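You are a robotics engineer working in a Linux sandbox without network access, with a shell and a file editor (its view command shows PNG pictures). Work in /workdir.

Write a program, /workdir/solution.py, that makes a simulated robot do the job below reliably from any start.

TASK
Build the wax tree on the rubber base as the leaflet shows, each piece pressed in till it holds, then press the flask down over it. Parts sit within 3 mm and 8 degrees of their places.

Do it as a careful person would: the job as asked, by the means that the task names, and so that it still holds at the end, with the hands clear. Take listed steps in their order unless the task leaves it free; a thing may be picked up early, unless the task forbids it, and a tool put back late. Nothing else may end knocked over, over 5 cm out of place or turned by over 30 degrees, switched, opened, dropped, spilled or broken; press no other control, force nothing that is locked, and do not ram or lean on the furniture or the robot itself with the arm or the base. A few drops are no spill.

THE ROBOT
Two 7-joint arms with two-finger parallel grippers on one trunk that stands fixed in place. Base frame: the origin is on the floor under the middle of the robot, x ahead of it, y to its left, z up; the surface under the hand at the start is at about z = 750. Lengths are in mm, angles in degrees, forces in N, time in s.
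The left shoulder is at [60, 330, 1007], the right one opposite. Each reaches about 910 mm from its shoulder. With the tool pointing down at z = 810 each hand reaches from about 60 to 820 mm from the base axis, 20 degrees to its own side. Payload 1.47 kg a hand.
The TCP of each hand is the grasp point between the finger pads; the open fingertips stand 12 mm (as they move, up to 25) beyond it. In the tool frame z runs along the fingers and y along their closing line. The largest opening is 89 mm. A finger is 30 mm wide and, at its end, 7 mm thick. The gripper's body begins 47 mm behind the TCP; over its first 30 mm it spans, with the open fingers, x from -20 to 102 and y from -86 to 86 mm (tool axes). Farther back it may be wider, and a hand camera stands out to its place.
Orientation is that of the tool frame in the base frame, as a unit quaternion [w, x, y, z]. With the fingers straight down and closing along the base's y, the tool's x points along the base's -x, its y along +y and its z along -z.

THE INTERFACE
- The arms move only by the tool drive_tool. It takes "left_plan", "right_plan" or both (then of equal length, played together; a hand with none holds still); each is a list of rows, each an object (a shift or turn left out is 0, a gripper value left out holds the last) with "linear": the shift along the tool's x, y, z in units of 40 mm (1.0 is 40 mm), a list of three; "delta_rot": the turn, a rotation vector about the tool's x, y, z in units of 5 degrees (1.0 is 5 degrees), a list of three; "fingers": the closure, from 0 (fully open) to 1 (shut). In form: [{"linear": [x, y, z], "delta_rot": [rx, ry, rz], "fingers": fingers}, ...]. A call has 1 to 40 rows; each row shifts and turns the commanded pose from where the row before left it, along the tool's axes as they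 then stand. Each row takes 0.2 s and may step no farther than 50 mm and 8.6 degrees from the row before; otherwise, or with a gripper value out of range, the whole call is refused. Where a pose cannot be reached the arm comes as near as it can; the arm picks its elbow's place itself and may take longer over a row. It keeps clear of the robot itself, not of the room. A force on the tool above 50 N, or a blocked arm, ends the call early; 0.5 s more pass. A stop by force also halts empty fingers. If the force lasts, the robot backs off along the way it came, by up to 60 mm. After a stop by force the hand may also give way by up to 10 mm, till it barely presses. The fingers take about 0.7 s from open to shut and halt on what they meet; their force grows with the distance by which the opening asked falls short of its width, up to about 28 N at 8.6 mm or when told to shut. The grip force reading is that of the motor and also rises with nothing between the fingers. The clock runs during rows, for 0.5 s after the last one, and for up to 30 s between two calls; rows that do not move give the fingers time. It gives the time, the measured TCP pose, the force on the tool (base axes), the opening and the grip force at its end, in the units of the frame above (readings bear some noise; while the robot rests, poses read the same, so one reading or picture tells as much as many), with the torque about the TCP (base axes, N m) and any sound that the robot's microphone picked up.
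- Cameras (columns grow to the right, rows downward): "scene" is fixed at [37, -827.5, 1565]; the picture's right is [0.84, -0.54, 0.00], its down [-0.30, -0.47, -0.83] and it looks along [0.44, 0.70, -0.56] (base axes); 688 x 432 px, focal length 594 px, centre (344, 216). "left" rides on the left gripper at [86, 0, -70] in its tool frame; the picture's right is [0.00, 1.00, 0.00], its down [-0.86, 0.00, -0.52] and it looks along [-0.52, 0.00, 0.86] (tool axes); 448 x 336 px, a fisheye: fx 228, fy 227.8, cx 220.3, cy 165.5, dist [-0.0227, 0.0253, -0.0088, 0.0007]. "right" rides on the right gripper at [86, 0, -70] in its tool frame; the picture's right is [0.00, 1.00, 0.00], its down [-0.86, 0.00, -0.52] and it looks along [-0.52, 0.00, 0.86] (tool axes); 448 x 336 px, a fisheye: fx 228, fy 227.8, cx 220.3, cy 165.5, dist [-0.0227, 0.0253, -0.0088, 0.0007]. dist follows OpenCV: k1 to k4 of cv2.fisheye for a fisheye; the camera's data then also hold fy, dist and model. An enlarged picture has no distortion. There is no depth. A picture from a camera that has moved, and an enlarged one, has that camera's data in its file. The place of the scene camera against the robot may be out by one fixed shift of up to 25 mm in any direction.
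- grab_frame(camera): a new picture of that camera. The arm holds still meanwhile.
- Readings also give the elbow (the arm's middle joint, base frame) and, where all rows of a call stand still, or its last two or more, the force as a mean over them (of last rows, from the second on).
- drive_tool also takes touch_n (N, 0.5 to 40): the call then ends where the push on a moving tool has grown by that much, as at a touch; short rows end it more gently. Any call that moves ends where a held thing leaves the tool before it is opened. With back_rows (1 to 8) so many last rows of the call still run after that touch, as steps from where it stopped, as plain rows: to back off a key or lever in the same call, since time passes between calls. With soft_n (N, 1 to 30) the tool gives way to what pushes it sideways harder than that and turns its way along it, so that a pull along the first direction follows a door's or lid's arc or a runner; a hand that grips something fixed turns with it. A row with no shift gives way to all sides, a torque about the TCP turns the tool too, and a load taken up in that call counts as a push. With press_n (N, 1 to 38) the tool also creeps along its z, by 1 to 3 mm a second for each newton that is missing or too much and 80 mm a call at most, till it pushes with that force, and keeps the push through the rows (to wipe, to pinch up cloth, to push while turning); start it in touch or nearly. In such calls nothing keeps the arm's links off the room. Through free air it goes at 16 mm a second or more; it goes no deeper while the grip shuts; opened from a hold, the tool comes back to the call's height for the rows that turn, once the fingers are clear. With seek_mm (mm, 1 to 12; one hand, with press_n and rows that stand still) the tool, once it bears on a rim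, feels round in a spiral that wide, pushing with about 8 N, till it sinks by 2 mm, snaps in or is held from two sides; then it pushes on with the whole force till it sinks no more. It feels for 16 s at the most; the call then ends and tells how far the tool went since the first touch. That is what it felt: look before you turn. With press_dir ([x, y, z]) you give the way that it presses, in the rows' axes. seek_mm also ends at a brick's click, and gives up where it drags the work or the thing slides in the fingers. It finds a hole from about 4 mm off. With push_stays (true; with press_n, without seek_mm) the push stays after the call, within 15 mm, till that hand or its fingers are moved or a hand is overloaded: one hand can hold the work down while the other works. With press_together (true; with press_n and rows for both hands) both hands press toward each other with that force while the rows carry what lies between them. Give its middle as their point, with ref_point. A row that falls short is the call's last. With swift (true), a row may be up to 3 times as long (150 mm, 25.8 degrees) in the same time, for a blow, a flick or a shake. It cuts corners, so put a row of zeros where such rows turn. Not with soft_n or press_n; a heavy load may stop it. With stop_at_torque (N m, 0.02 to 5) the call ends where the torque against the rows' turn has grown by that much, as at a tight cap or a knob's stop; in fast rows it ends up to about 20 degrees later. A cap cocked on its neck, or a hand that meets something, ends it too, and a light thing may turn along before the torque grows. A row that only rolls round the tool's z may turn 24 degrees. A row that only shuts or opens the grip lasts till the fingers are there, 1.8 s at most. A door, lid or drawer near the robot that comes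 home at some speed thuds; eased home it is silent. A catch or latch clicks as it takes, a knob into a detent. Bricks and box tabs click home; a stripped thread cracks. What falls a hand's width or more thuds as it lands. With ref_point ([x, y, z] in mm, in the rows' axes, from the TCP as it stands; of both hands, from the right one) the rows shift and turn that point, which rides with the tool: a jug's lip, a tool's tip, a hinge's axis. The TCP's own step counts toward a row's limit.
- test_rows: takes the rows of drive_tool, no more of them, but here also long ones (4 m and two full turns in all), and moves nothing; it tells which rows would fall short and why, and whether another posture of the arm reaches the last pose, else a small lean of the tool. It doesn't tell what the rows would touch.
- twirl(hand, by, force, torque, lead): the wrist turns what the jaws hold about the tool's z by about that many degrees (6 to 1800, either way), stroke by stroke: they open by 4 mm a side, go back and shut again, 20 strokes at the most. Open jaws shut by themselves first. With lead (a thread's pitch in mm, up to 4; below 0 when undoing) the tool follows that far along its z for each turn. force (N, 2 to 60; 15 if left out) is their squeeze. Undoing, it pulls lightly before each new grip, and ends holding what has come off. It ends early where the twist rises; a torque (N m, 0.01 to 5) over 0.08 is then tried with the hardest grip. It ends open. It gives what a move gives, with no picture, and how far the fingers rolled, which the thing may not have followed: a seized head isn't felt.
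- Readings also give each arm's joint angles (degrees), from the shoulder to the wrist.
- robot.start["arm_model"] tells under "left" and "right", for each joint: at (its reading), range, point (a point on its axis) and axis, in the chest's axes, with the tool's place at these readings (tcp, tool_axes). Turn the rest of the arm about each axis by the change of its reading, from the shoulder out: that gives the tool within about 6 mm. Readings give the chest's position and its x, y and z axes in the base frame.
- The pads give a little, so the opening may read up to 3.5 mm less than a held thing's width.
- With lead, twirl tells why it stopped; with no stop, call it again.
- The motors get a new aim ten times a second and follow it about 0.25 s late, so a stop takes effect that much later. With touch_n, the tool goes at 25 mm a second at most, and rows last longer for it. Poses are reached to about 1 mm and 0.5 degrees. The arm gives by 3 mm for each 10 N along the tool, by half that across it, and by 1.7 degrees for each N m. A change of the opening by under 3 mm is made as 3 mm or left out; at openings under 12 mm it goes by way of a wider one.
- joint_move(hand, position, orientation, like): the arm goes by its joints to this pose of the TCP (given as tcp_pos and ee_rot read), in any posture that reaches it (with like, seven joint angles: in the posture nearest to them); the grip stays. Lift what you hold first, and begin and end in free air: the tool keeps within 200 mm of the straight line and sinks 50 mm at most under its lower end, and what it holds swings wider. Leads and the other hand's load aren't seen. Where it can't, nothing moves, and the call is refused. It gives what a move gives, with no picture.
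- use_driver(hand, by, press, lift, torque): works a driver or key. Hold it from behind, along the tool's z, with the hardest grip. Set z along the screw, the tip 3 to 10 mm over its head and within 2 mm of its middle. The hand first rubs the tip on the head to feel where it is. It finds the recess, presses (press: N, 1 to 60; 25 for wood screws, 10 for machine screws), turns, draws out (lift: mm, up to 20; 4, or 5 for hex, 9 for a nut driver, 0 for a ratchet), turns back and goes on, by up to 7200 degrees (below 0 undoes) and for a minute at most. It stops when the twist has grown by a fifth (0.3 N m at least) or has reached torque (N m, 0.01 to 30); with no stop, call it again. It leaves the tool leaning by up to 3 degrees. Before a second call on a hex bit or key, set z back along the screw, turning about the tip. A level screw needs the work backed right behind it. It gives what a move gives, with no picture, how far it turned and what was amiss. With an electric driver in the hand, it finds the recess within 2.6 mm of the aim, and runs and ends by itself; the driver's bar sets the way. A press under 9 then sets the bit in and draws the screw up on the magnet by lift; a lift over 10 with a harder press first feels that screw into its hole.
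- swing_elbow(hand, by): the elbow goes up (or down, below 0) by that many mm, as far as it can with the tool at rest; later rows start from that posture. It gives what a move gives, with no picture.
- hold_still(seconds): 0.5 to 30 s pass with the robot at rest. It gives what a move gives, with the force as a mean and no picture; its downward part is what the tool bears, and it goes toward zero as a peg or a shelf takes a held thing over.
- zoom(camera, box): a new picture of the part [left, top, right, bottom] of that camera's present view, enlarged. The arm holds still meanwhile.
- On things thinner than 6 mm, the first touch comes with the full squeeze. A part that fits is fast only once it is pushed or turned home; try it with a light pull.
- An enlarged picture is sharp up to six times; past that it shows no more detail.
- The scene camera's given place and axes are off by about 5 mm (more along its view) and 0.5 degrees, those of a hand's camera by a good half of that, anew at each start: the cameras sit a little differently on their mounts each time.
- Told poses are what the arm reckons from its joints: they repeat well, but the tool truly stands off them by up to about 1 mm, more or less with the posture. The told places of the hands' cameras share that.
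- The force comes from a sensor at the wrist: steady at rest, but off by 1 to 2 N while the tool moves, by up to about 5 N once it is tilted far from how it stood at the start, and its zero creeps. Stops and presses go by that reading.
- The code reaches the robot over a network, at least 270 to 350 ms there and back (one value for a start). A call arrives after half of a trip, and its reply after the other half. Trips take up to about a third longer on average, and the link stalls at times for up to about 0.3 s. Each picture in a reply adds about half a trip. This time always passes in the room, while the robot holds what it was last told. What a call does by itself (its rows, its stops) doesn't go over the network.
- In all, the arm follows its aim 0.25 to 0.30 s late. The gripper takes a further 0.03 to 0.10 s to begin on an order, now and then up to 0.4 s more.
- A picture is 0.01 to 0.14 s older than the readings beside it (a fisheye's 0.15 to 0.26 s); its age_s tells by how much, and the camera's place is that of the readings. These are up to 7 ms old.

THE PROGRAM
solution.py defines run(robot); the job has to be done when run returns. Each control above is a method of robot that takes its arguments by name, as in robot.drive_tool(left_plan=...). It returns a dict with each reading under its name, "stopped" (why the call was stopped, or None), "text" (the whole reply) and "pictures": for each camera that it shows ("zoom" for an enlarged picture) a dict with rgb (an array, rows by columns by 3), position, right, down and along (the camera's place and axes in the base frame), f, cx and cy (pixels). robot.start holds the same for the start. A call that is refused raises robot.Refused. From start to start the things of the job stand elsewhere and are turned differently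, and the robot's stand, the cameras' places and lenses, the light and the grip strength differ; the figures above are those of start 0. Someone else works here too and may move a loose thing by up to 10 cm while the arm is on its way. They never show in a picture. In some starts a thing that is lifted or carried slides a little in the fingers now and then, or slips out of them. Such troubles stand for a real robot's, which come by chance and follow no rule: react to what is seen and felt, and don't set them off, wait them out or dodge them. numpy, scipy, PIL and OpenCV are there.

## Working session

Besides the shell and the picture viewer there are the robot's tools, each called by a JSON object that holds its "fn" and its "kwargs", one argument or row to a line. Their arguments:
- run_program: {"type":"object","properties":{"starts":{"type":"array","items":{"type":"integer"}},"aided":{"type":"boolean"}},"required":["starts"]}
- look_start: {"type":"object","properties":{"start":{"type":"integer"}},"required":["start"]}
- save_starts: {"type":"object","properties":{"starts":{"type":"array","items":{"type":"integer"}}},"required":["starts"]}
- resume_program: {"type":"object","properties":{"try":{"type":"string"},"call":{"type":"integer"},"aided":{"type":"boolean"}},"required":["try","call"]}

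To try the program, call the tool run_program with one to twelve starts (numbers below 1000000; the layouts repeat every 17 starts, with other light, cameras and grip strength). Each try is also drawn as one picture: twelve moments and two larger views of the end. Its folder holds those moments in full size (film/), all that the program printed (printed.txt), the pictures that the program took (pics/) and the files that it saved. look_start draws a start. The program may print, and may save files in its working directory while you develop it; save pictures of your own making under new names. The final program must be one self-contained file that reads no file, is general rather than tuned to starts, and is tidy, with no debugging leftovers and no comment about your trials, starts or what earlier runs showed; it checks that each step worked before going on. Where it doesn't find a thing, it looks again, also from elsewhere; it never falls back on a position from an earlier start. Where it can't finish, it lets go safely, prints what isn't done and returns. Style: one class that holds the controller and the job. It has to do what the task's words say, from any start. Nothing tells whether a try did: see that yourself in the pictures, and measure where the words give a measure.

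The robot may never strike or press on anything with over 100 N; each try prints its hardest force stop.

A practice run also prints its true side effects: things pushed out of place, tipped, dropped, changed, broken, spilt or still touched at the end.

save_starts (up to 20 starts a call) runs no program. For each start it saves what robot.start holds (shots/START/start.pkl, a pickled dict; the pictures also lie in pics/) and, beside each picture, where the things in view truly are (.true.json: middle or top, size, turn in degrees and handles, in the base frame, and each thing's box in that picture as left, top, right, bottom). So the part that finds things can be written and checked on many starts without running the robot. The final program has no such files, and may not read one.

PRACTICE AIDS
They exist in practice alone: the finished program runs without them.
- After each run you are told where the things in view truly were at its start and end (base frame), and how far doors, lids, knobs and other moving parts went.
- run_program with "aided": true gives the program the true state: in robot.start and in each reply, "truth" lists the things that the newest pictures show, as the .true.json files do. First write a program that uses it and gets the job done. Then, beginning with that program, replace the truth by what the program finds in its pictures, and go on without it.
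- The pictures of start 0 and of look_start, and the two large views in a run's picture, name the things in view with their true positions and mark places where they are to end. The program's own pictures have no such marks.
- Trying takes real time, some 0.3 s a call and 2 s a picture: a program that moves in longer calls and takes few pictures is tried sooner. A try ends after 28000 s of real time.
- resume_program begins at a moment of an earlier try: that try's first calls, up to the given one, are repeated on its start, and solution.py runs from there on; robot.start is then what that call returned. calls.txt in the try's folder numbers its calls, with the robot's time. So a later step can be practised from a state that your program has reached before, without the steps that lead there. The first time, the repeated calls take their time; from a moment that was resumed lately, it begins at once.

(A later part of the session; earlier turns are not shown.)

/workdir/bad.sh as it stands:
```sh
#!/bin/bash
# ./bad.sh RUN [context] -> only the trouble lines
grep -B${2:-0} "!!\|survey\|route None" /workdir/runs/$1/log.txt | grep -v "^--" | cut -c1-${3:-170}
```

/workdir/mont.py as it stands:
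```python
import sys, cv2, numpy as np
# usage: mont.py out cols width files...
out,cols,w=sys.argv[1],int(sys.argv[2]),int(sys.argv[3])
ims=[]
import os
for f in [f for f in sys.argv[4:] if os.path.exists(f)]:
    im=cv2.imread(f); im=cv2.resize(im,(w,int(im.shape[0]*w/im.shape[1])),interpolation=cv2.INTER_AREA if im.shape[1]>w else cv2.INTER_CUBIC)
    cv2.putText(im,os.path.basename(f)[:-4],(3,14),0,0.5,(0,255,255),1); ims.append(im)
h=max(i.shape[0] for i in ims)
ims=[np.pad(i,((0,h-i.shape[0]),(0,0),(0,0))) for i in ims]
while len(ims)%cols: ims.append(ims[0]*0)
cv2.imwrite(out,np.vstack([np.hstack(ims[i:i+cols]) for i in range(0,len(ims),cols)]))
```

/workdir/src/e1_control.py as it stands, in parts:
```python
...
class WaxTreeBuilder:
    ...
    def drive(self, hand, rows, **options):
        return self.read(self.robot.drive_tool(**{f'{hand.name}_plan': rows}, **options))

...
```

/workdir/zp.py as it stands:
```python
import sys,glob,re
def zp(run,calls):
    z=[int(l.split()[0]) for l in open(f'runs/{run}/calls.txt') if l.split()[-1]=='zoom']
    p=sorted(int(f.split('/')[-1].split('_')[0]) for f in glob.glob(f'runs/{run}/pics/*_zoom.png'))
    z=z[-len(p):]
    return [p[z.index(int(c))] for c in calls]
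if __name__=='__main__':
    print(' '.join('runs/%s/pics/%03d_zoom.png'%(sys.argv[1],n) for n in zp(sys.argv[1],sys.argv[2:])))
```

```bash
cd /workdir; for n in 70 53 36 63 66 68 61; do r=runs/058_start$n; grep -h "SPREAD\|mounts" $r/log.txt | cut -d' ' -f3- | tr '\n' ' '; grep -c '!!' $r/log.txt; k=$(grep -m1 "snap" $r/log.txt | sed 's/^\[\([0-9]*\).*/\1/'); awk -v n=$k '$1>=n-2&&$1<=n+2' $r/log2.txt | sed 's/ E\[.*\]//; s/drive_tool//'; done; ./bad.sh 058_start72 0 170 | head -30; awk -F'[][ ]' '$2>=30 && $2<=140' runs/058_start72/log.txt | cut -c1-170 | head -70
```

```text
SPREAD 62.0 mounts 0.72 [-1.1  1.2  1.9] 0.73 [3.3 0.7 1.6] 2
116  l [748.4, 257.2, 925.2] o49.9 F[0.0, -0.2, 0.1] M[0.04, -0.02, 0.0] 
117  l [748.4, 257.1, 925.4] o62.0 F[0.1, -0.3, 0.2] M[0.01, 0.01, -0.01] 
118  l [750.8, 257.2, 921.4] o60.5 F[-7.8, 1.0, 23.0] M[-0.09, 0.11, -0.04] 22.0
119  l [749.5, 256.7, 920.8] o63.6 F[-1.0, -0.9, 0.8] M[-0.05, 0.06, -0.04] 
120  l [750.9, 259.6, 923.0] o50.8 F[0.0, 1.7, 3.5] M[0.18, -0.01, 0.0] 
SPREAD 65.0 mounts 0.73 [-1.9  0.7  0.6] 0.75 [-2.1 -1.3  6. ] 2
119  l [748.0, 255.6, 924.2] o50.2 F[-0.3, 0.3, 0.2] M[-0.03, -0.04, 0.01] 
120  l [748.0, 255.6, 924.1] o64.4 F[0.0, 0.0, -0.5] M[0.03, 0.02, 0.01] 
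121  l [749.7, 256.3, 920.4] o63.7 F[-8.1, 1.7, 22.3] M[-0.02, 0.07, 0.01] 22.0
122  l [748.8, 256.1, 920.2] o62.7 F[-0.8, 1.3, 16.4] M[0.07, -0.03, -0.12] 
123  l [748.3, 251.7, 921.2] o50.2 F[0.0, 1.0, 0.9] M[-0.08, 0.07, -0.01] 
SPREAD 68.0 mounts 0.72 [ 1.5 -1.4  2.7] 0.72 [-0.2 -1.1 -5.3] 2
118  l [747.4, 256.2, 924.4] o49.9 F[-0.7, -0.4, -0.3] M[0.06, -0.09, 0.02] 
119  l [747.6, 256.1, 923.5] o67.1 F[-0.4, -0.7, -2.4] M[0.11, -0.06, 0.03] 
120  l [750.4, 256.5, 919.9] o66.9 F[-9.1, 0.7, 22.3] M[0.08, -0.06, 0.03] 22.0
121  l [749.3, 255.9, 920.0] o65.6 F[1.4, -0.2, 17.7] M[-0.02, -0.08, 0.01] 
122  l [749.1, 259.6, 921.8] o48.8 F[-1.0, -0.9, 0.3] M[0.09, -0.1, 0.02] 
SPREAD 62.0 mounts 0.74 [-1.3 -3.3  4.1] 0.64 [-3.2 -1.   0.5] 0
131  l [623.9, 89.9, 925.6] o49.9 F[-0.5, 0.6, 0.5] M[-0.09, -0.07, 0.0] 
132  l [623.7, 89.7, 925.7] o61.9 F[-0.7, 0.2, 0.5] M[-0.11, -0.06, 0.0] 
133  l [624.0, 84.3, 920.0] o60.7 F[-8.5, -0.1, 21.0] M[-0.79, 0.28, -0.19] 22.0
134  l [624.3, 89.0, 921.0] o60.5 F[-2.3, -4.1, 13.4] M[-0.65, 0.17, -0.04] 
135  l [622.7, 85.6, 922.8] o52.1 F[-4.8, -6.9, 16.1] M[-0.74, 0.22, 0.0] 
SPREAD 65.0 mounts 0.69 [2.1 1.6 5.9] 0.71 [-0.2  0.3 -7. ] 1
115  l [377.0, 85.2, 925.2] o50.0 F[-0.2, -0.1, 0.0] M[0.01, -0.04, 0.02] 
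116  l [376.8, 85.2, 924.9] o64.4 F[-0.3, -0.3, -0.5] M[0.03, -0.03, 0.02] 
117  l [378.7, 83.5, 920.7] o63.7 F[-7.6, 4.0, 23.5] M[-0.01, 0.09, 0.0] 22.0
118  l [379.1, 84.8, 921.7] o56.7 F[-0.5, -0.9, 2.9] M[0.11, 0.01, 0.05] 
119  l [379.7, 85.3, 922.7] o50.4 F[1.5, 2.3, 5.5] M[0.19, -0.16, 0.03] 
SPREAD 68.0 mounts 0.72 [-1.9 -2.7 -1.2] 0.71 [ 2.8  1.  -2.1] 1
117  l [449.3, 167.5, 923.9] o49.9 F[-0.1, 0.1, 0.2] M[-0.02, -0.01, 0.0] 
118  l [449.3, 167.5, 923.0] o67.2 F[0.1, -0.2, -2.2] M[0.02, 0.01, 0.0] 
119  l [451.9, 166.4, 919.9] o66.8 F[-7.5, 3.2, 23.4] M[-0.09, 0.15, -0.06] 22.0
120  l [451.4, 166.8, 920.0] o65.5 F[-0.9, 0.4, 15.4] M[-0.05, 0.06, -0.02] 
121  l [452.7, 170.0, 921.8] o49.9 F[-0.6, -0.6, 1.1] M[0.02, -0.02, 0.0] 
SPREAD 68.0 mounts 0.68 [-2.5  1.   5.7] 0.70 [ 1.3 -0.9  1.2] 2
115  l [714.4, 85.9, 923.8] o50.0 F[-0.2, 0.4, 0.6] M[-0.07, -0.02, -0.01] 
116  l [714.3, 85.9, 923.0] o67.1 F[-0.1, 0.3, -1.1] M[-0.03, -0.02, -0.01] 
117  l [717.3, 85.3, 919.2] o68.0 F[-7.4, 3.8, 22.3] M[-0.01, 0.02, 0.0] 22.0
118  l [716.9, 85.8, 919.3] o66.8 F[-0.6, 0.8, 16.6] M[0.02, -0.07, -0.01] 
119  l [715.0, 81.4, 921.2] o49.7 F[-0.1, 0.2, 0.6] M[0.0, 0.0, 0.0] 
[46 67] survey None missing 0 wall 488 front 728 (214s)
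[71 152]   GRIP !! lost m0.35 [0. 0. 0. 0. 0. 0.]
[80 172]   GRIP !! lost m0.25 [0. 0. 0. 0. 0. 0.]
[200 420] survey None missing 1 wall 496 front 728 (166s)
[309 671] survey None missing 1 wall 490 front 728 (162s)
[413 912] survey None missing 1 wall 490 front 728 (155s)
[514 1149] survey None missing 1 wall 492 front 728 (159s)
[618 1392] survey None missing 1 wall 490 front 728 (156s)
[727 1644] survey None missing 1 wall 492 front 728 (152s)
[828 1874] survey None missing 1 wall 496 front 728 (138s)
[933 2110] survey None missing 1 wall 490 front 728 (141s)
[1034 2340] survey None missing 1 wall 492 front 728 (150s)
[1136 2574] survey None missing 1 wall 490 front 728 (173s)
[1240 2812] survey None missing 1 wall 492 front 728 (174s)
[46 67] survey None missing 0 wall 488 front 728 (214s)
[46 67] === part 0 base
[50 102] locate  base [628.9  34.1 762. ] tilt 0 s1.00 m1.00 (7s)
[50 102] mounts 0.74 [ 0.6 -2.8  0.9] 0.71 [1.7 0.5 4.6]
[50 102] === part 1 flask
[56 114] locate  flask [ 650.2 -258.1  794.5] tilt 90 s0.59 m0.58 (24s)
[56 114] route  flask table None rough_grasps left z[ 0.5 -0.1 -0.9] take[  84   60  -44   88 -121   30  -83] put[-34 -24  45 154  58  21 -53] (5s)
[65 141]   fit sight_thing | m0.69 n0 s0 -1.8 -2.4 0.0 0.0 0.0 -1.1
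[67 145]   fit sight_thing | m0.74 n0 s0 0.2 0.1 -0.0 -0.0 -0.0 0.3
[69 149]  pick True l [ 596.3 -192.4  837.8] o6.8 F[ 0.8  0.5 -0.2] (11s)
[71 152]   fit examine | m0.35 n0 s-0 -1.3 0.2 1.6 -1.3 -3.0 -1.6
[71 152]   GRIP !! lost m0.35 [0. 0. 0. 0. 0. 0.]
[71 152]  lift True l [ 596.4 -192.9  862.5] o6.8 F[ 1.2  0.2 -3.3] (4s)
[80 172]   fit examine | m0.25 n0 s-0 0.8 -0.6 -0.8 -0.5 4.7 -0.3
[80 172]   GRIP !! lost m0.25 [0. 0. 0. 0. 0. 0.]
[82 177]    touch row 8 
[82 177]   lower True l [476.7 280.3 914.1] o5.6 F[ 0.5  0.  -2.6] tip[-134.5  286.1    3.9] (1s)
[84 180]  set_down True l [462.4 284.8 939.9] o12.8 F[ 0.5 -0.1 -0.5] (12s)
[84 180] move True l [462.4 284.8 939.9] o12.8 F[ 0.5 -0.1 -0.5] (27s)
[84 180] === part 1 flask
[91 192] locate None  (24s)
```

```bash
cd /workdir; awk '$1>=65 && $1<=86' runs/058_start72/log2.txt | grep -v zoom | cut -c1-170; python3 mont.py v/m.jpg 3 530 runs/058_start72/o0067.jpg runs/058_start72/o0071.jpg runs/058_start72/o0080.jpg $(python3 zp.py 058_start72 91) runs/058_start72/film/$(ls runs/058_start72/film | sed -n 2p) runs/058_start72/film/$(ls runs/058_start72/film | sed -n 6p); ls runs/058_start72/film
```

```text
66 drive_tool l [583.3, -188.8, 839.8] o20.0 F[0.9, 0.3, -0.4] M[0.0, -0.05, -0.07] E[ 137   78 1145] J[  79   53  -33   93 -126   39  -87] 
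68 drive_tool l [596.5, -192.5, 838.0] o20.0 F[1.0, 0.6, -0.4] M[-0.02, -0.05, -0.1] E[ 147   77 1137] J[  77   55  -32   90 -126   37  -87] 
69 drive_tool l [596.3, -192.4, 837.8] o6.8 F[0.8, 0.5, -0.2] M[-0.1, -0.11, -0.06] E[ 146   76 1136] J[  77   55  -32   90 -127   37  -87] 
70 drive_tool l [596.3, -192.8, 862.3] o6.8 F[1.2, 0.2, -3.3] M[0.11, 0.01, -0.04] E[ 144   84 1152] J[  77   52  -33   91 -126   35  -89] 
72 drive_tool l [595.4, -193.2, 1052.6] o6.8 F[1.1, 0.1, -4.1] M[0.19, 0.07, -0.03] E[ 123  144 1230] J[  81   33  -41   91 -115   22 -114] 
73 joint_move l [672.3, -51.2, 1085.0] o6.8 F[0.6, 0.3, -4.4] M[0.22, 0.1, -0.02] E[ 155  205 1260] J[  62   22  -29   96  -94   29 -106] 
74 joint_move l [696.3, 90.4, 1112.5] o6.8 F[0.7, 0.3, -3.8] M[0.16, 0.27, 0.04] E[ 151  262 1282] J[ 45  12 -20 100 -73  34 -97] 
75 joint_move l [675.0, 208.4, 1135.4] o5.6 F[0.5, 0.4, -3.9] M[0.04, 0.26, 0.03] E[ 119  304 1296] J[ 39   2 -21 105 -53  40 -88] 
76 joint_move l [622.9, 286.1, 1152.2] o5.6 F[0.5, 0.4, -3.9] M[-0.01, 0.31, 0.02] E[  72  328 1304] J[ 13  -7  -1 110 -33  46 -79] 
77 joint_move l [477.5, 279.8, 1125.4] o5.6 F[0.3, -0.3, -3.7] M[-0.04, 0.2, 0.02] E[ -27  164 1238] J[-52 -46  37 129  46  67 -43] 
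78 drive_tool l [476.0, 281.1, 1029.8] o5.6 F[0.3, -0.2, -3.7] M[-0.04, 0.2, 0.02] E[ -33  162 1234] J[-50 -47  44 143  54  55 -49] 
79 drive_tool l [477.6, 280.2, 935.8] o5.6 F[0.3, -0.3, -3.7] M[-0.04, 0.2, 0.03] E[ -11  182 1255] J[-48 -38  55 151  66  37 -56] 
81 drive_tool l [476.7, 281.0, 917.9] o5.6 F[0.5, -0.1, -3.5] M[-0.05, 0.24, 0.02] E[   0  188 1260] J[-49 -35  58 152  69  33 -60] 
82 drive_tool l [476.7, 280.3, 914.1] o5.6 F[0.5, 0.0, -2.6] M[-0.05, 0.11, 0.0] E[   0  190 1263] J[-49 -34  58 152  70  32 -60] 
83 drive_tool l [477.4, 281.1, 913.6] o12.8 F[0.3, -0.2, -0.1] M[0.03, 0.02, 0.02] E[   2  191 1263] J[-50 -34  58 152  70  32 -60] 
84 drive_tool l [462.4, 284.8, 939.9] o12.8 F[0.5, -0.1, -0.5] M[0.03, 0.03, 0.01] E[ -28  177 1247] J[-46 -41  51 154  65  39 -57] 
85 drive_tool l [462.4, 285.4, 994.9] o12.8 F[0.2, -0.1, -0.4] M[0.02, 0.0, 0.02] E[ -43  165 1232] J[-46 -47  45 149  58  50 -52] 
86 joint_move l [424.9, 199.3, 997.6] o12.8 F[0.3, -0.7, -0.2] M[0.11, 0.04, -0.04] E[  67  328 1305] J[  7  -8   1 121  19  79  41] 
00_0s.png
01_47s.png
02_112s.png
03_192s.png
04_335s.png
05_563s.png
06_823s.png
07_1256s.png
08_1589s.png
09_1980s.png
10_2333s.png
11_2854s.png
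```

View /workdir/v/m.jpg

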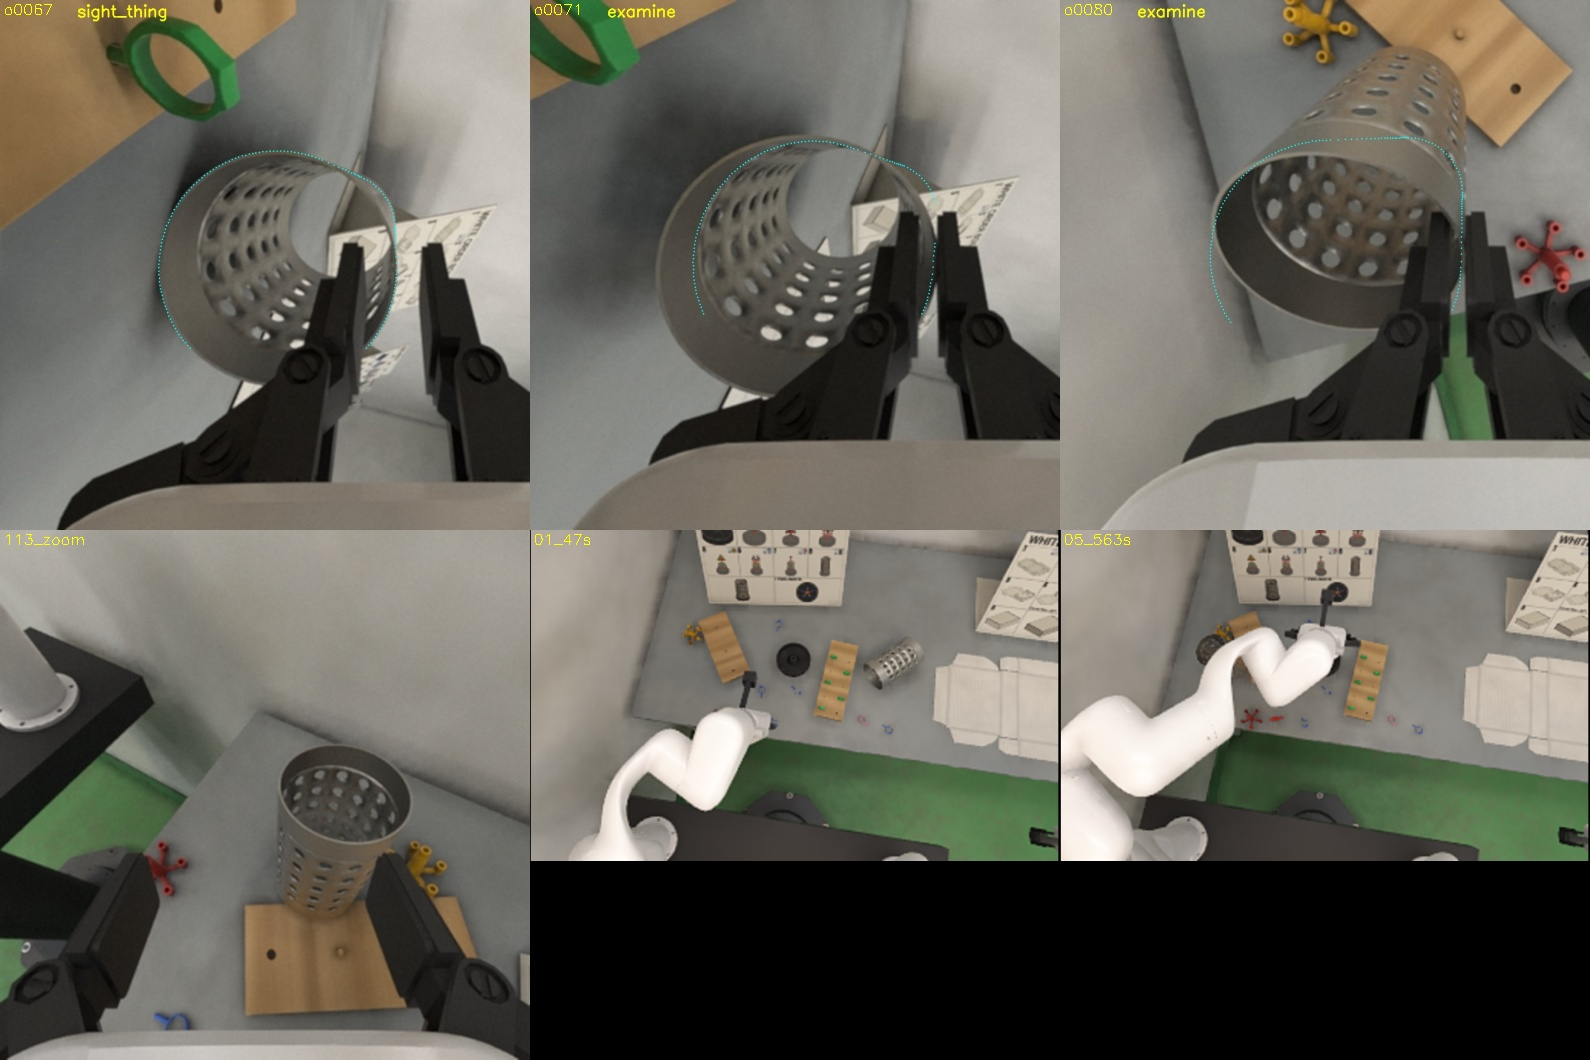

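```bash
cd /workdir; cat src/d_grasp.py; grep -h "route  flask" runs/05[15]*/log.txt runs/046*/log.txt runs/044*/log.txt | awk '{print $5,$6,$7,$8}' | sort | uniq -c; grep -H "route  flask.*rough\|route  flask.*end_" runs/05[15]*/log.txt runs/04[46]*/log.txt | cut -c1-150
```

```text
# ---------------------------------------------------------------- grasps

RINGS = ('band', 'signet', 'dome')
# The thickness by which a standing ring is held, and the heights on it that the fingertips may have.
FACES = {'band': (5.4, (21, 24, 27)), 'signet': (9.9, (25, 28)), 'dome': (12.0, (24, 27))}
# A lying ring may lean to one side, and slips under a fingertip that is farther than this from the table.
LOW_SIDES = {'signet': 0.7, 'dome': 1.4}
# How far the hand leans back when it works with its fingers' corners.
LEANS = (45, 55, 64)


def lowest(thing):
    return apply(thing.pose, thing.shape.points)[:, 2].min()


def stands(thing):
    return abs(thing.pose[2, 2]) > 0.7


def on_edge(ring):
    return abs(ring.pose[2, 0]) < 0.5


def release_opening(width):
    return max(width + 4, LEAST_OPENING)


def room_merit(room):
    return 3 * np.sqrt(np.clip(room, 0, 4))


def grasp_record(tool, spot, width, merit, spare=7.0, rests=False):
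    """A grasp: the fingers come with so much to spare, and rest on what the thing lies on or not."""
    return Record(tool=tool, spot=spot, width=width, opening=max(width + spare, LEAST_OPENING), merit=merit, rests=rests)


def low_grasps(thing, height, width, rolls, pitches, offsets, spare=7.0):
    """Grasps of a lying thing at a height on its axis, with the fingertips beside it on the table.

    At no roll the camera is over the thing's upper end; a pitch above zero takes the camera down.
    """
    found, spot = [], apply(thing.pose, height * Z)
    rise = spot[2] - lowest(thing)
    for roll, pitch, across in itertools.product(rolls, pitches, offsets):
        forward = apply(turn(Z, roll), unit(thing.pose[:3, 2] * [1, 1, 0]))
        sine, cosine = np.sin(np.radians(pitch)), np.cos(np.radians(pitch))
        gap = FINGER_HALF_WIDTH * abs(sine) - across * sine
        if gap < min(rise - 0.8, LOW_SIDES.get(thing.kind, rise)):
            tool = grip_pose(spot, np.cross(forward, Z), -cosine * Z - sine * forward, width, (rise - gap) / cosine, across)
            merit = min(rise - gap, 3) - 0.015 * across ** 2 - 0.04 * abs(wrapped(roll, 180)) - 0.03 * abs(pitch)
            found.append(grasp_record(tool, spot, width, merit, spare, rests=True))
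    return found


def top_grasps(thing, width, heights, yaws, pitches, offsets=(0,), spare=5.0):
    """Grasps of a standing thing from above, with the fingertips at one of these heights on it."""
    found = []
    for yaw, height, pitch, across in itertools.product(yaws, heights, pitches, offsets):
        axes = thing.pose @ shift((height + 6) * Z) @ turn(Z, yaw) @ turn(Y, pitch)
        tool = grip_pose(axes[:3, 3], axes[:3, 1], -axes[:3, 2], width, 6, across)
        merit = 5 - 0.1 * abs(pitch) - 0.2 * (height - heights[0]) - 0.03 * across ** 2
        found.append(grasp_record(tool, axes[:3, 3], width, merit, spare))
    return found


def flask_grasps(thing, slants):
    """Grasps of the flask's wall at either end, one finger inside and one outside; a slant is a pitch, a depth and an offset."""
    found = []
    for end, yaw in itertools.product(thing.pose @ FLASK_ENDS, range(0, 360, 15)):
        place = end @ turn(Z, yaw) @ shift((FLASK_RADIUS - 1.8, 0, 10))
        for side, sign, (pitch, depth, across) in itertools.product((1, -1), (1, -1), slants):
            tool = grip_pose(place[:3, 3], side * place[:3, 0], (place @ turn(X, sign * pitch))[:3, 2], 4, depth, -side * sign * across)
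            found.append(grasp_record(tool, place[:3, 3], 4, 4 - 0.1 * pitch + 2 * max(place[2, 0], abs(place[2, 2])), spare=16))
    return found


def grasps(thing):
    """The ways to take a thing so that it can be set upright."""
    if thing.kind == 'flask':
        return flask_grasps(thing, [(0, 12, 0), (15, 12, 0)])
    if thing.kind in RINGS:
        if stands(thing):
            return top_grasps(thing, *FACES[thing.kind], (90, -90), (0, -15, 15, 30), (0, -4, 4, -8, 8))
        rolls = (0, -45, 45) if thing.kind == 'band' else (0, -12, 12, -24, 24)
        return low_grasps(thing, RING_CENTRE, 2 * RING_RADIUS, rolls, (0, 3, 6, 12), (0, -4, 4, -7, 7, 10))
    if stands(thing):
        return top_grasps(thing, 12.7, (19, 22) if thing.kind == 'stem' else (22, 27), range(0, 360, 12), (0, 15, 30), spare=10)
    if thing.kind == 'stem':
        return low_grasps(thing, 25, 12.6, (0,), (24, 28, 32, 35), (5, 7, 9, 11))
    return low_grasps(thing, 30, 12.6, (0,), (10, 20, 30), (0, 5, 9))


def rough_grasps(thing):
    """More ways to take a thing, good enough to move it to a better place."""
    if thing.kind == 'flask':
        return flask_grasps(thing, [(30, 4, 4.6), (45, 5.7, 10.3)])
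    if stands(thing):
        return top_grasps(thing, 20, (20,), (0, 180), (0, 15, 30, 45), (0, -6, 6)) if thing.kind in RINGS else []
    pitches, offsets = (0, 15, 28, -12, -24, -36), (0, -6, 6, -9, 9, -11)
    if thing.kind in RINGS:
        return low_grasps(thing, RING_CENTRE, 2 * RING_RADIUS, range(0, 360, 45 if thing.kind == 'band' else 15), pitches, offsets)
    return low_grasps(thing, 23 if thing.kind == 'stem' else 30, 12.6, (0, 180, -15, 15, 165, 195), pitches, offsets, spare=12)


def end_grasps(thing):
    """Grasps of the lying stem from end to end, to get it out of a tight place."""
    if stands(thing) or thing.kind != 'stem':
        return []
    return low_grasps(thing, 20, 40, (90, -90), (0, 15, 28, -15, -30), (0, -6, 6, -10, 10))


def on_corner(opening, lean):
    """The tool pose that leans back by so much, camera up and pointing along -x, with its fingers' lower corners at the origin."""
    return turn(Y, 180 + lean) @ shift((FINGER_HALF_WIDTH, 0, -fingertip(opening)))


def corner_grasps(thing):
    """Grasps of a lying ring between the fingers' corners, which reach far out and into tight places."""
    if stands(thing) or thing.kind not in RINGS:
        return []
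    spot, width = apply(thing.pose, RING_CENTRE * Z), 2 * RING_RADIUS
    return [grasp_record(shift([*spot[:2], lowest(thing) + 1]) @ turn(Z, yaw) @ shift((36 - lean) / 6 * X) @ on_corner(width, lean),
                         spot, width, -0.05 * lean - abs(wrapped(yaw - heading(thing.pose[:3, 2]), 180)) / 20, rests=True)
            for lean in LEANS for yaw in heading(thing.pose[:3, 2]) + np.arange(0, 360, 10)]


def rim_grasps(pose):
    """Tool poses that have the rim of the base at that pose between the fingers' corners, with the hand low and clear of the tree."""
    return np.array([pose @ turn(Z, yaw) @ shift((47, 0, 10)) @ turn(Z, side) @ shift(3 * X) @ on_corner(8, 62)
                     for yaw in range(0, 360, 6) for side in (90, -90)])


def hooks(thing, way):
    """Tool poses that have one finger's corner in a ring's bore, or behind the lying stem's top, to draw it along a way.

    The other finger is beside the thing, clear of a ring's peg.
    """
    spot, yaws = apply(thing.pose, RING_CENTRE * Z), range(0, 360, 10)
    if thing.kind == 'stem':
        spot, yaws = spot + 5 * Z - 4 * unit(way), heading(way) + np.array([0, -10, 10, -20, 20])
    return np.array([shift(spot) @ turn(Z, yaw) @ shift(side * (LEAST_OPENING + FINGER_THICKNESS) / 2 * Y) @ on_corner(LEAST_OPENING, lean)
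                     for lean, yaw, side in itertools.product(LEANS, yaws, (1, -1)) if side * turn(Z, yaw)[:, 1] @ thing.pose[:, 2] > -0.5])


def pushers(ring):
    """Tool poses that have the fingertips, flat side on, at the top of a ring that stands on its edge."""
    place = shift([*apply(ring.pose, RING_CENTRE * Z)[:2], TABLE + 16]) @ turn(Z, heading(ring.pose[:3, 0]))
    return np.array([place @ turn(Z, yaw) @ turn(Y, 180 + pitch) @ shift(-fingertip(LEAST_OPENING) * Z)
                     for yaw in (90, -90) for pitch in (0, 25, -25)])


     55 home 15 grasps left
     27 table None grasps left
      9 table None grasps right
      1 table None rough_grasps left
runs/051_start58/log.txt:[1001 2071] route  flask table None rough_grasps left room 5.1 6.0 ease 24 z[ 0.5  0.1 -0.9] take[23 54  0 76 60 90 -4] put[ 
```

```bash
cd /workdir && mkdir -p bak/src_058 && cp src/*.py bak/src_058/ && wc -l src/*.py && grep -n "SPREAD\|DIPPING" src/*.py
```

```text
    81 src/a_geo.py
    95 src/b_shapes.py
   210 src/c_vision.py
   241 src/c_vision2.py
   182 src/d_arm.py
   151 src/d_grasp.py
   188 src/e1_control.py
   183 src/e2_map.py
   233 src/e3_plan.py
   315 src/e4_handle.py
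   142 src/e5_job.py
  2021 total
src/e1_control.py:19:DIPPING = 50.0
src/e1_control.py:20:SPREAD = 65.0
src/e4_handle.py:222:        outward, on_rim = shift(mouth) @ turn(Z, heading(mouth - hand.arm.points[0])), shift((RIDGE - fingertip(SPREAD)) * Z)
src/e4_handle.py:226:        room = self.room(shift(25 * Z) @ tools, SPREAD, self.obstacles(without=flask))
src/e4_handle.py:231:        self.set_opening(hand, DIPPING)
src/e4_handle.py:233:            self.set_opening(hand, SPREAD)
src/e4_handle.py:236:            self.set_opening(hand, DIPPING)
```

```bash
cd /workdir && cat src/e5_job.py
```

```text
    # ------------------------------------------------------------ the job

    def still_seated(self, thing):
        """Whether a thing is in the seat where it was left; the tree is sought anew if the last look left doubt."""
        if thing.kind != 'flask':
            if min(thing.match, self.tree.match) > TREE_MATCH:
                return True
            self.search_tree(self.hands)
        for hand in self.hands:
            self.park(self.other(hand))
            if self.overlook(hand, middle(thing), aside=130) and self.sight_thing(hand, thing, 2):
                return True
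        return False

    def seen_again(self, thing):
        """A thing of the same kind, freshly seen from close by where the map has this one; None if there is none."""
        kind, spot, known = thing.kind, middle(thing), self.things
        for hand in self.hands[::1 if spot[1] > -80 else -1]:
            self.park(self.other(hand))
            if self.overlook(hand, spot, aside=130 * (kind == 'flask')):
                for size in (420,) if kind == 'flask' else (190, 420):
                    self.refresh(self.look(hand, spot, size), flask=kind == 'flask')
                    seen = [other for other in self.things if other.kind == kind and not any(other is old for old in known)]
                    if seen:
                        return min(seen, key=lambda other: np.linalg.norm(middle(other) - spot))
                break
        return None

    def locate(self, kind):
        """The handiest loose thing of that kind; None, and it is taken off the map, if it isn't where the map has it."""
        thing = min((thing for thing in self.things if thing.kind == kind),
                    key=lambda thing: (not thing.seat, self.snags_at(middle(thing)), np.linalg.norm(middle(thing)[:2] - WORK_SPOT)))
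        found = (thing if self.still_seated(thing) else None) if thing.seat else self.seen_again(thing)
        if not found:
            self.things = [other for other in self.things if other is not thing]
            self.snags.append(middle(thing))
        return found

    def carry(self, hand, plan):
        """Lifts the load and brings it to a goal of the plan; tells whether it got there."""
        places = inverse(self.tree.pose) @ np.array([plan.goal, *plan.goals])
        for attempt in range(4):
            if not self.lift(hand):
                return False
            if self.tree.match <= TREE_MATCH and plan.aim != 'table' and not self.search_tree([self.other(hand), hand]):
                return False
            self.park(self.other(hand))
            load, goals = hand.load, self.tree.pose @ places
            way = self.placing(hand, load.kind, inverse(load.sure_grip)[None], load.width, goals, self.obstacles())
            if not way and np.abs(difference(load.first_grip, load.grip)).max() > 5:
                return False
            goal, joints = (way.goal, way.putting) if way else (goals[0], plan.putting)
            if plan.aim == 'table':
                return self.set_down(hand, goal, joints)
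            if self.insert(hand, plan.seat, goal, joints, tree_seen=attempt > 0):
                return True
        self.lift(hand)
        return False

    def move(self, thing, plan):
        """Carries out one move of a thing; tells whether that went as planned."""
        hand, number = plan.hand, len(self.tree.parts)
        if plan.aim == 'drag':
            return self.drag(thing, plan)
        if not self.pick(thing, plan):
            return False
        sits_well = angle_between(thing.pose[:3, 2], Z) < 3 and not self.snags_at(middle(thing)) % 2
        in_seat = thing.seat == number and (self.snapped or sits_well)
        if not (in_seat and self.twist(hand, plan.goal) or self.snapped or self.carry(hand, plan)):
            return False
        return plan.aim == 'table' or self.leave_in_seat(hand, plan)

    def leave_in_seat(self, hand, plan):
        """Lets go of the load in its seat, pressed home if that is the aim; tells whether it stays as planned."""
        kind, seat = hand.load.kind, self.seat(plan.seat)
        part = thing_at(kind, upright(hand.pose @ hand.load.grip, apply(self.tree.pose @ seat, LOOSE * Z)), 1)
        part.seat, part.parts = plan.seat, [(sunk(part.shape, DEPTHS[kind] * ('tier' not in kind)), np.eye(4))]
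        if plan.aim == 'home' and kind != 'flask':
            self.press(hand, plan.seat)
        self.release(hand)
        self.things.append(part)
        for attempt in range(3 * (kind == 'flask')):
            if not self.snapped and (not attempt or self.sight_thing(hand, part, 2)):
                self.press_flask(hand, part)
        there = any(self.sight_thing(hand, part, doubt) for doubt in (1, 4))
        if not (self.snapped and plan.aim == 'home'):
            return there and plan.aim == 'seat'
        self.things.pop()
        yaw = heading(part.pose[:3, 0]) - heading(self.tree.pose[:3, 0])
        self.tree.parts.append((part.parts[0][0], upright(turn(Z, wrapped(yaw, part.shape.period)), seat[:3, 3])))
        return True

    def start_tree(self, base):
        self.things = [thing for thing in self.things if thing is not base]
        self.tree = body([(SHAPES['base'], np.eye(4))], shift([*base.pose[:2, 3], TABLE]), 1)
        self.tree.pose, self.tree.match = self.tree.pose @ turn(Z, self.best_heading()), base.match

    def mapped(self, kind):
        return any(thing.kind == kind for thing in self.things)

    def add_part(self):
        """Puts the next part in its place; tells whether it is home.  One that is missed again and again may have fallen into the base."""
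        left, kind, snags, misses, self.snapped = len(self.wanted()), self.wanted()[0], len(self.snags), 0, False
        for _ in range(ATTEMPTS):
            if len(self.snags) > snags + 1 or not self.mapped(kind):
                snags = len(self.snags)
                self.survey()
            thing = self.mapped(kind) and self.locate(kind)
            misses += not thing
            if thing and kind == 'base':
                self.start_tree(thing)
            elif thing:
                plan = self.route(thing)
                if not (plan and self.move(thing, plan)):
                    self.snags.append(middle(thing))
                    if plan:
                        self.recover(plan.hand)
            elif misses > MISSES:
                break
            elif misses % 3 == 0 and kind not in ('base', 'flask'):
                self.tip_out()
            if len(self.wanted()) < left:
                self.things = [thing for thing in self.things if thing.kind in self.wanted()]
                return True
        return False

    def build(self):
        """Does the job as far as it can be done, and leaves the hands empty and clear."""
        self.raise_elbow(self.hands[0])
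        while self.wanted() and self.add_part():
            pass
        for hand in self.hands:
            self.park(hand)
        if self.wanted():
            print('Not done; still to be put in:', ', '.join(self.wanted()))
        else:
            print('The tree is built and the flask is pressed down over it.')


def run(robot):
    WaxTreeBuilder(robot).build()
```

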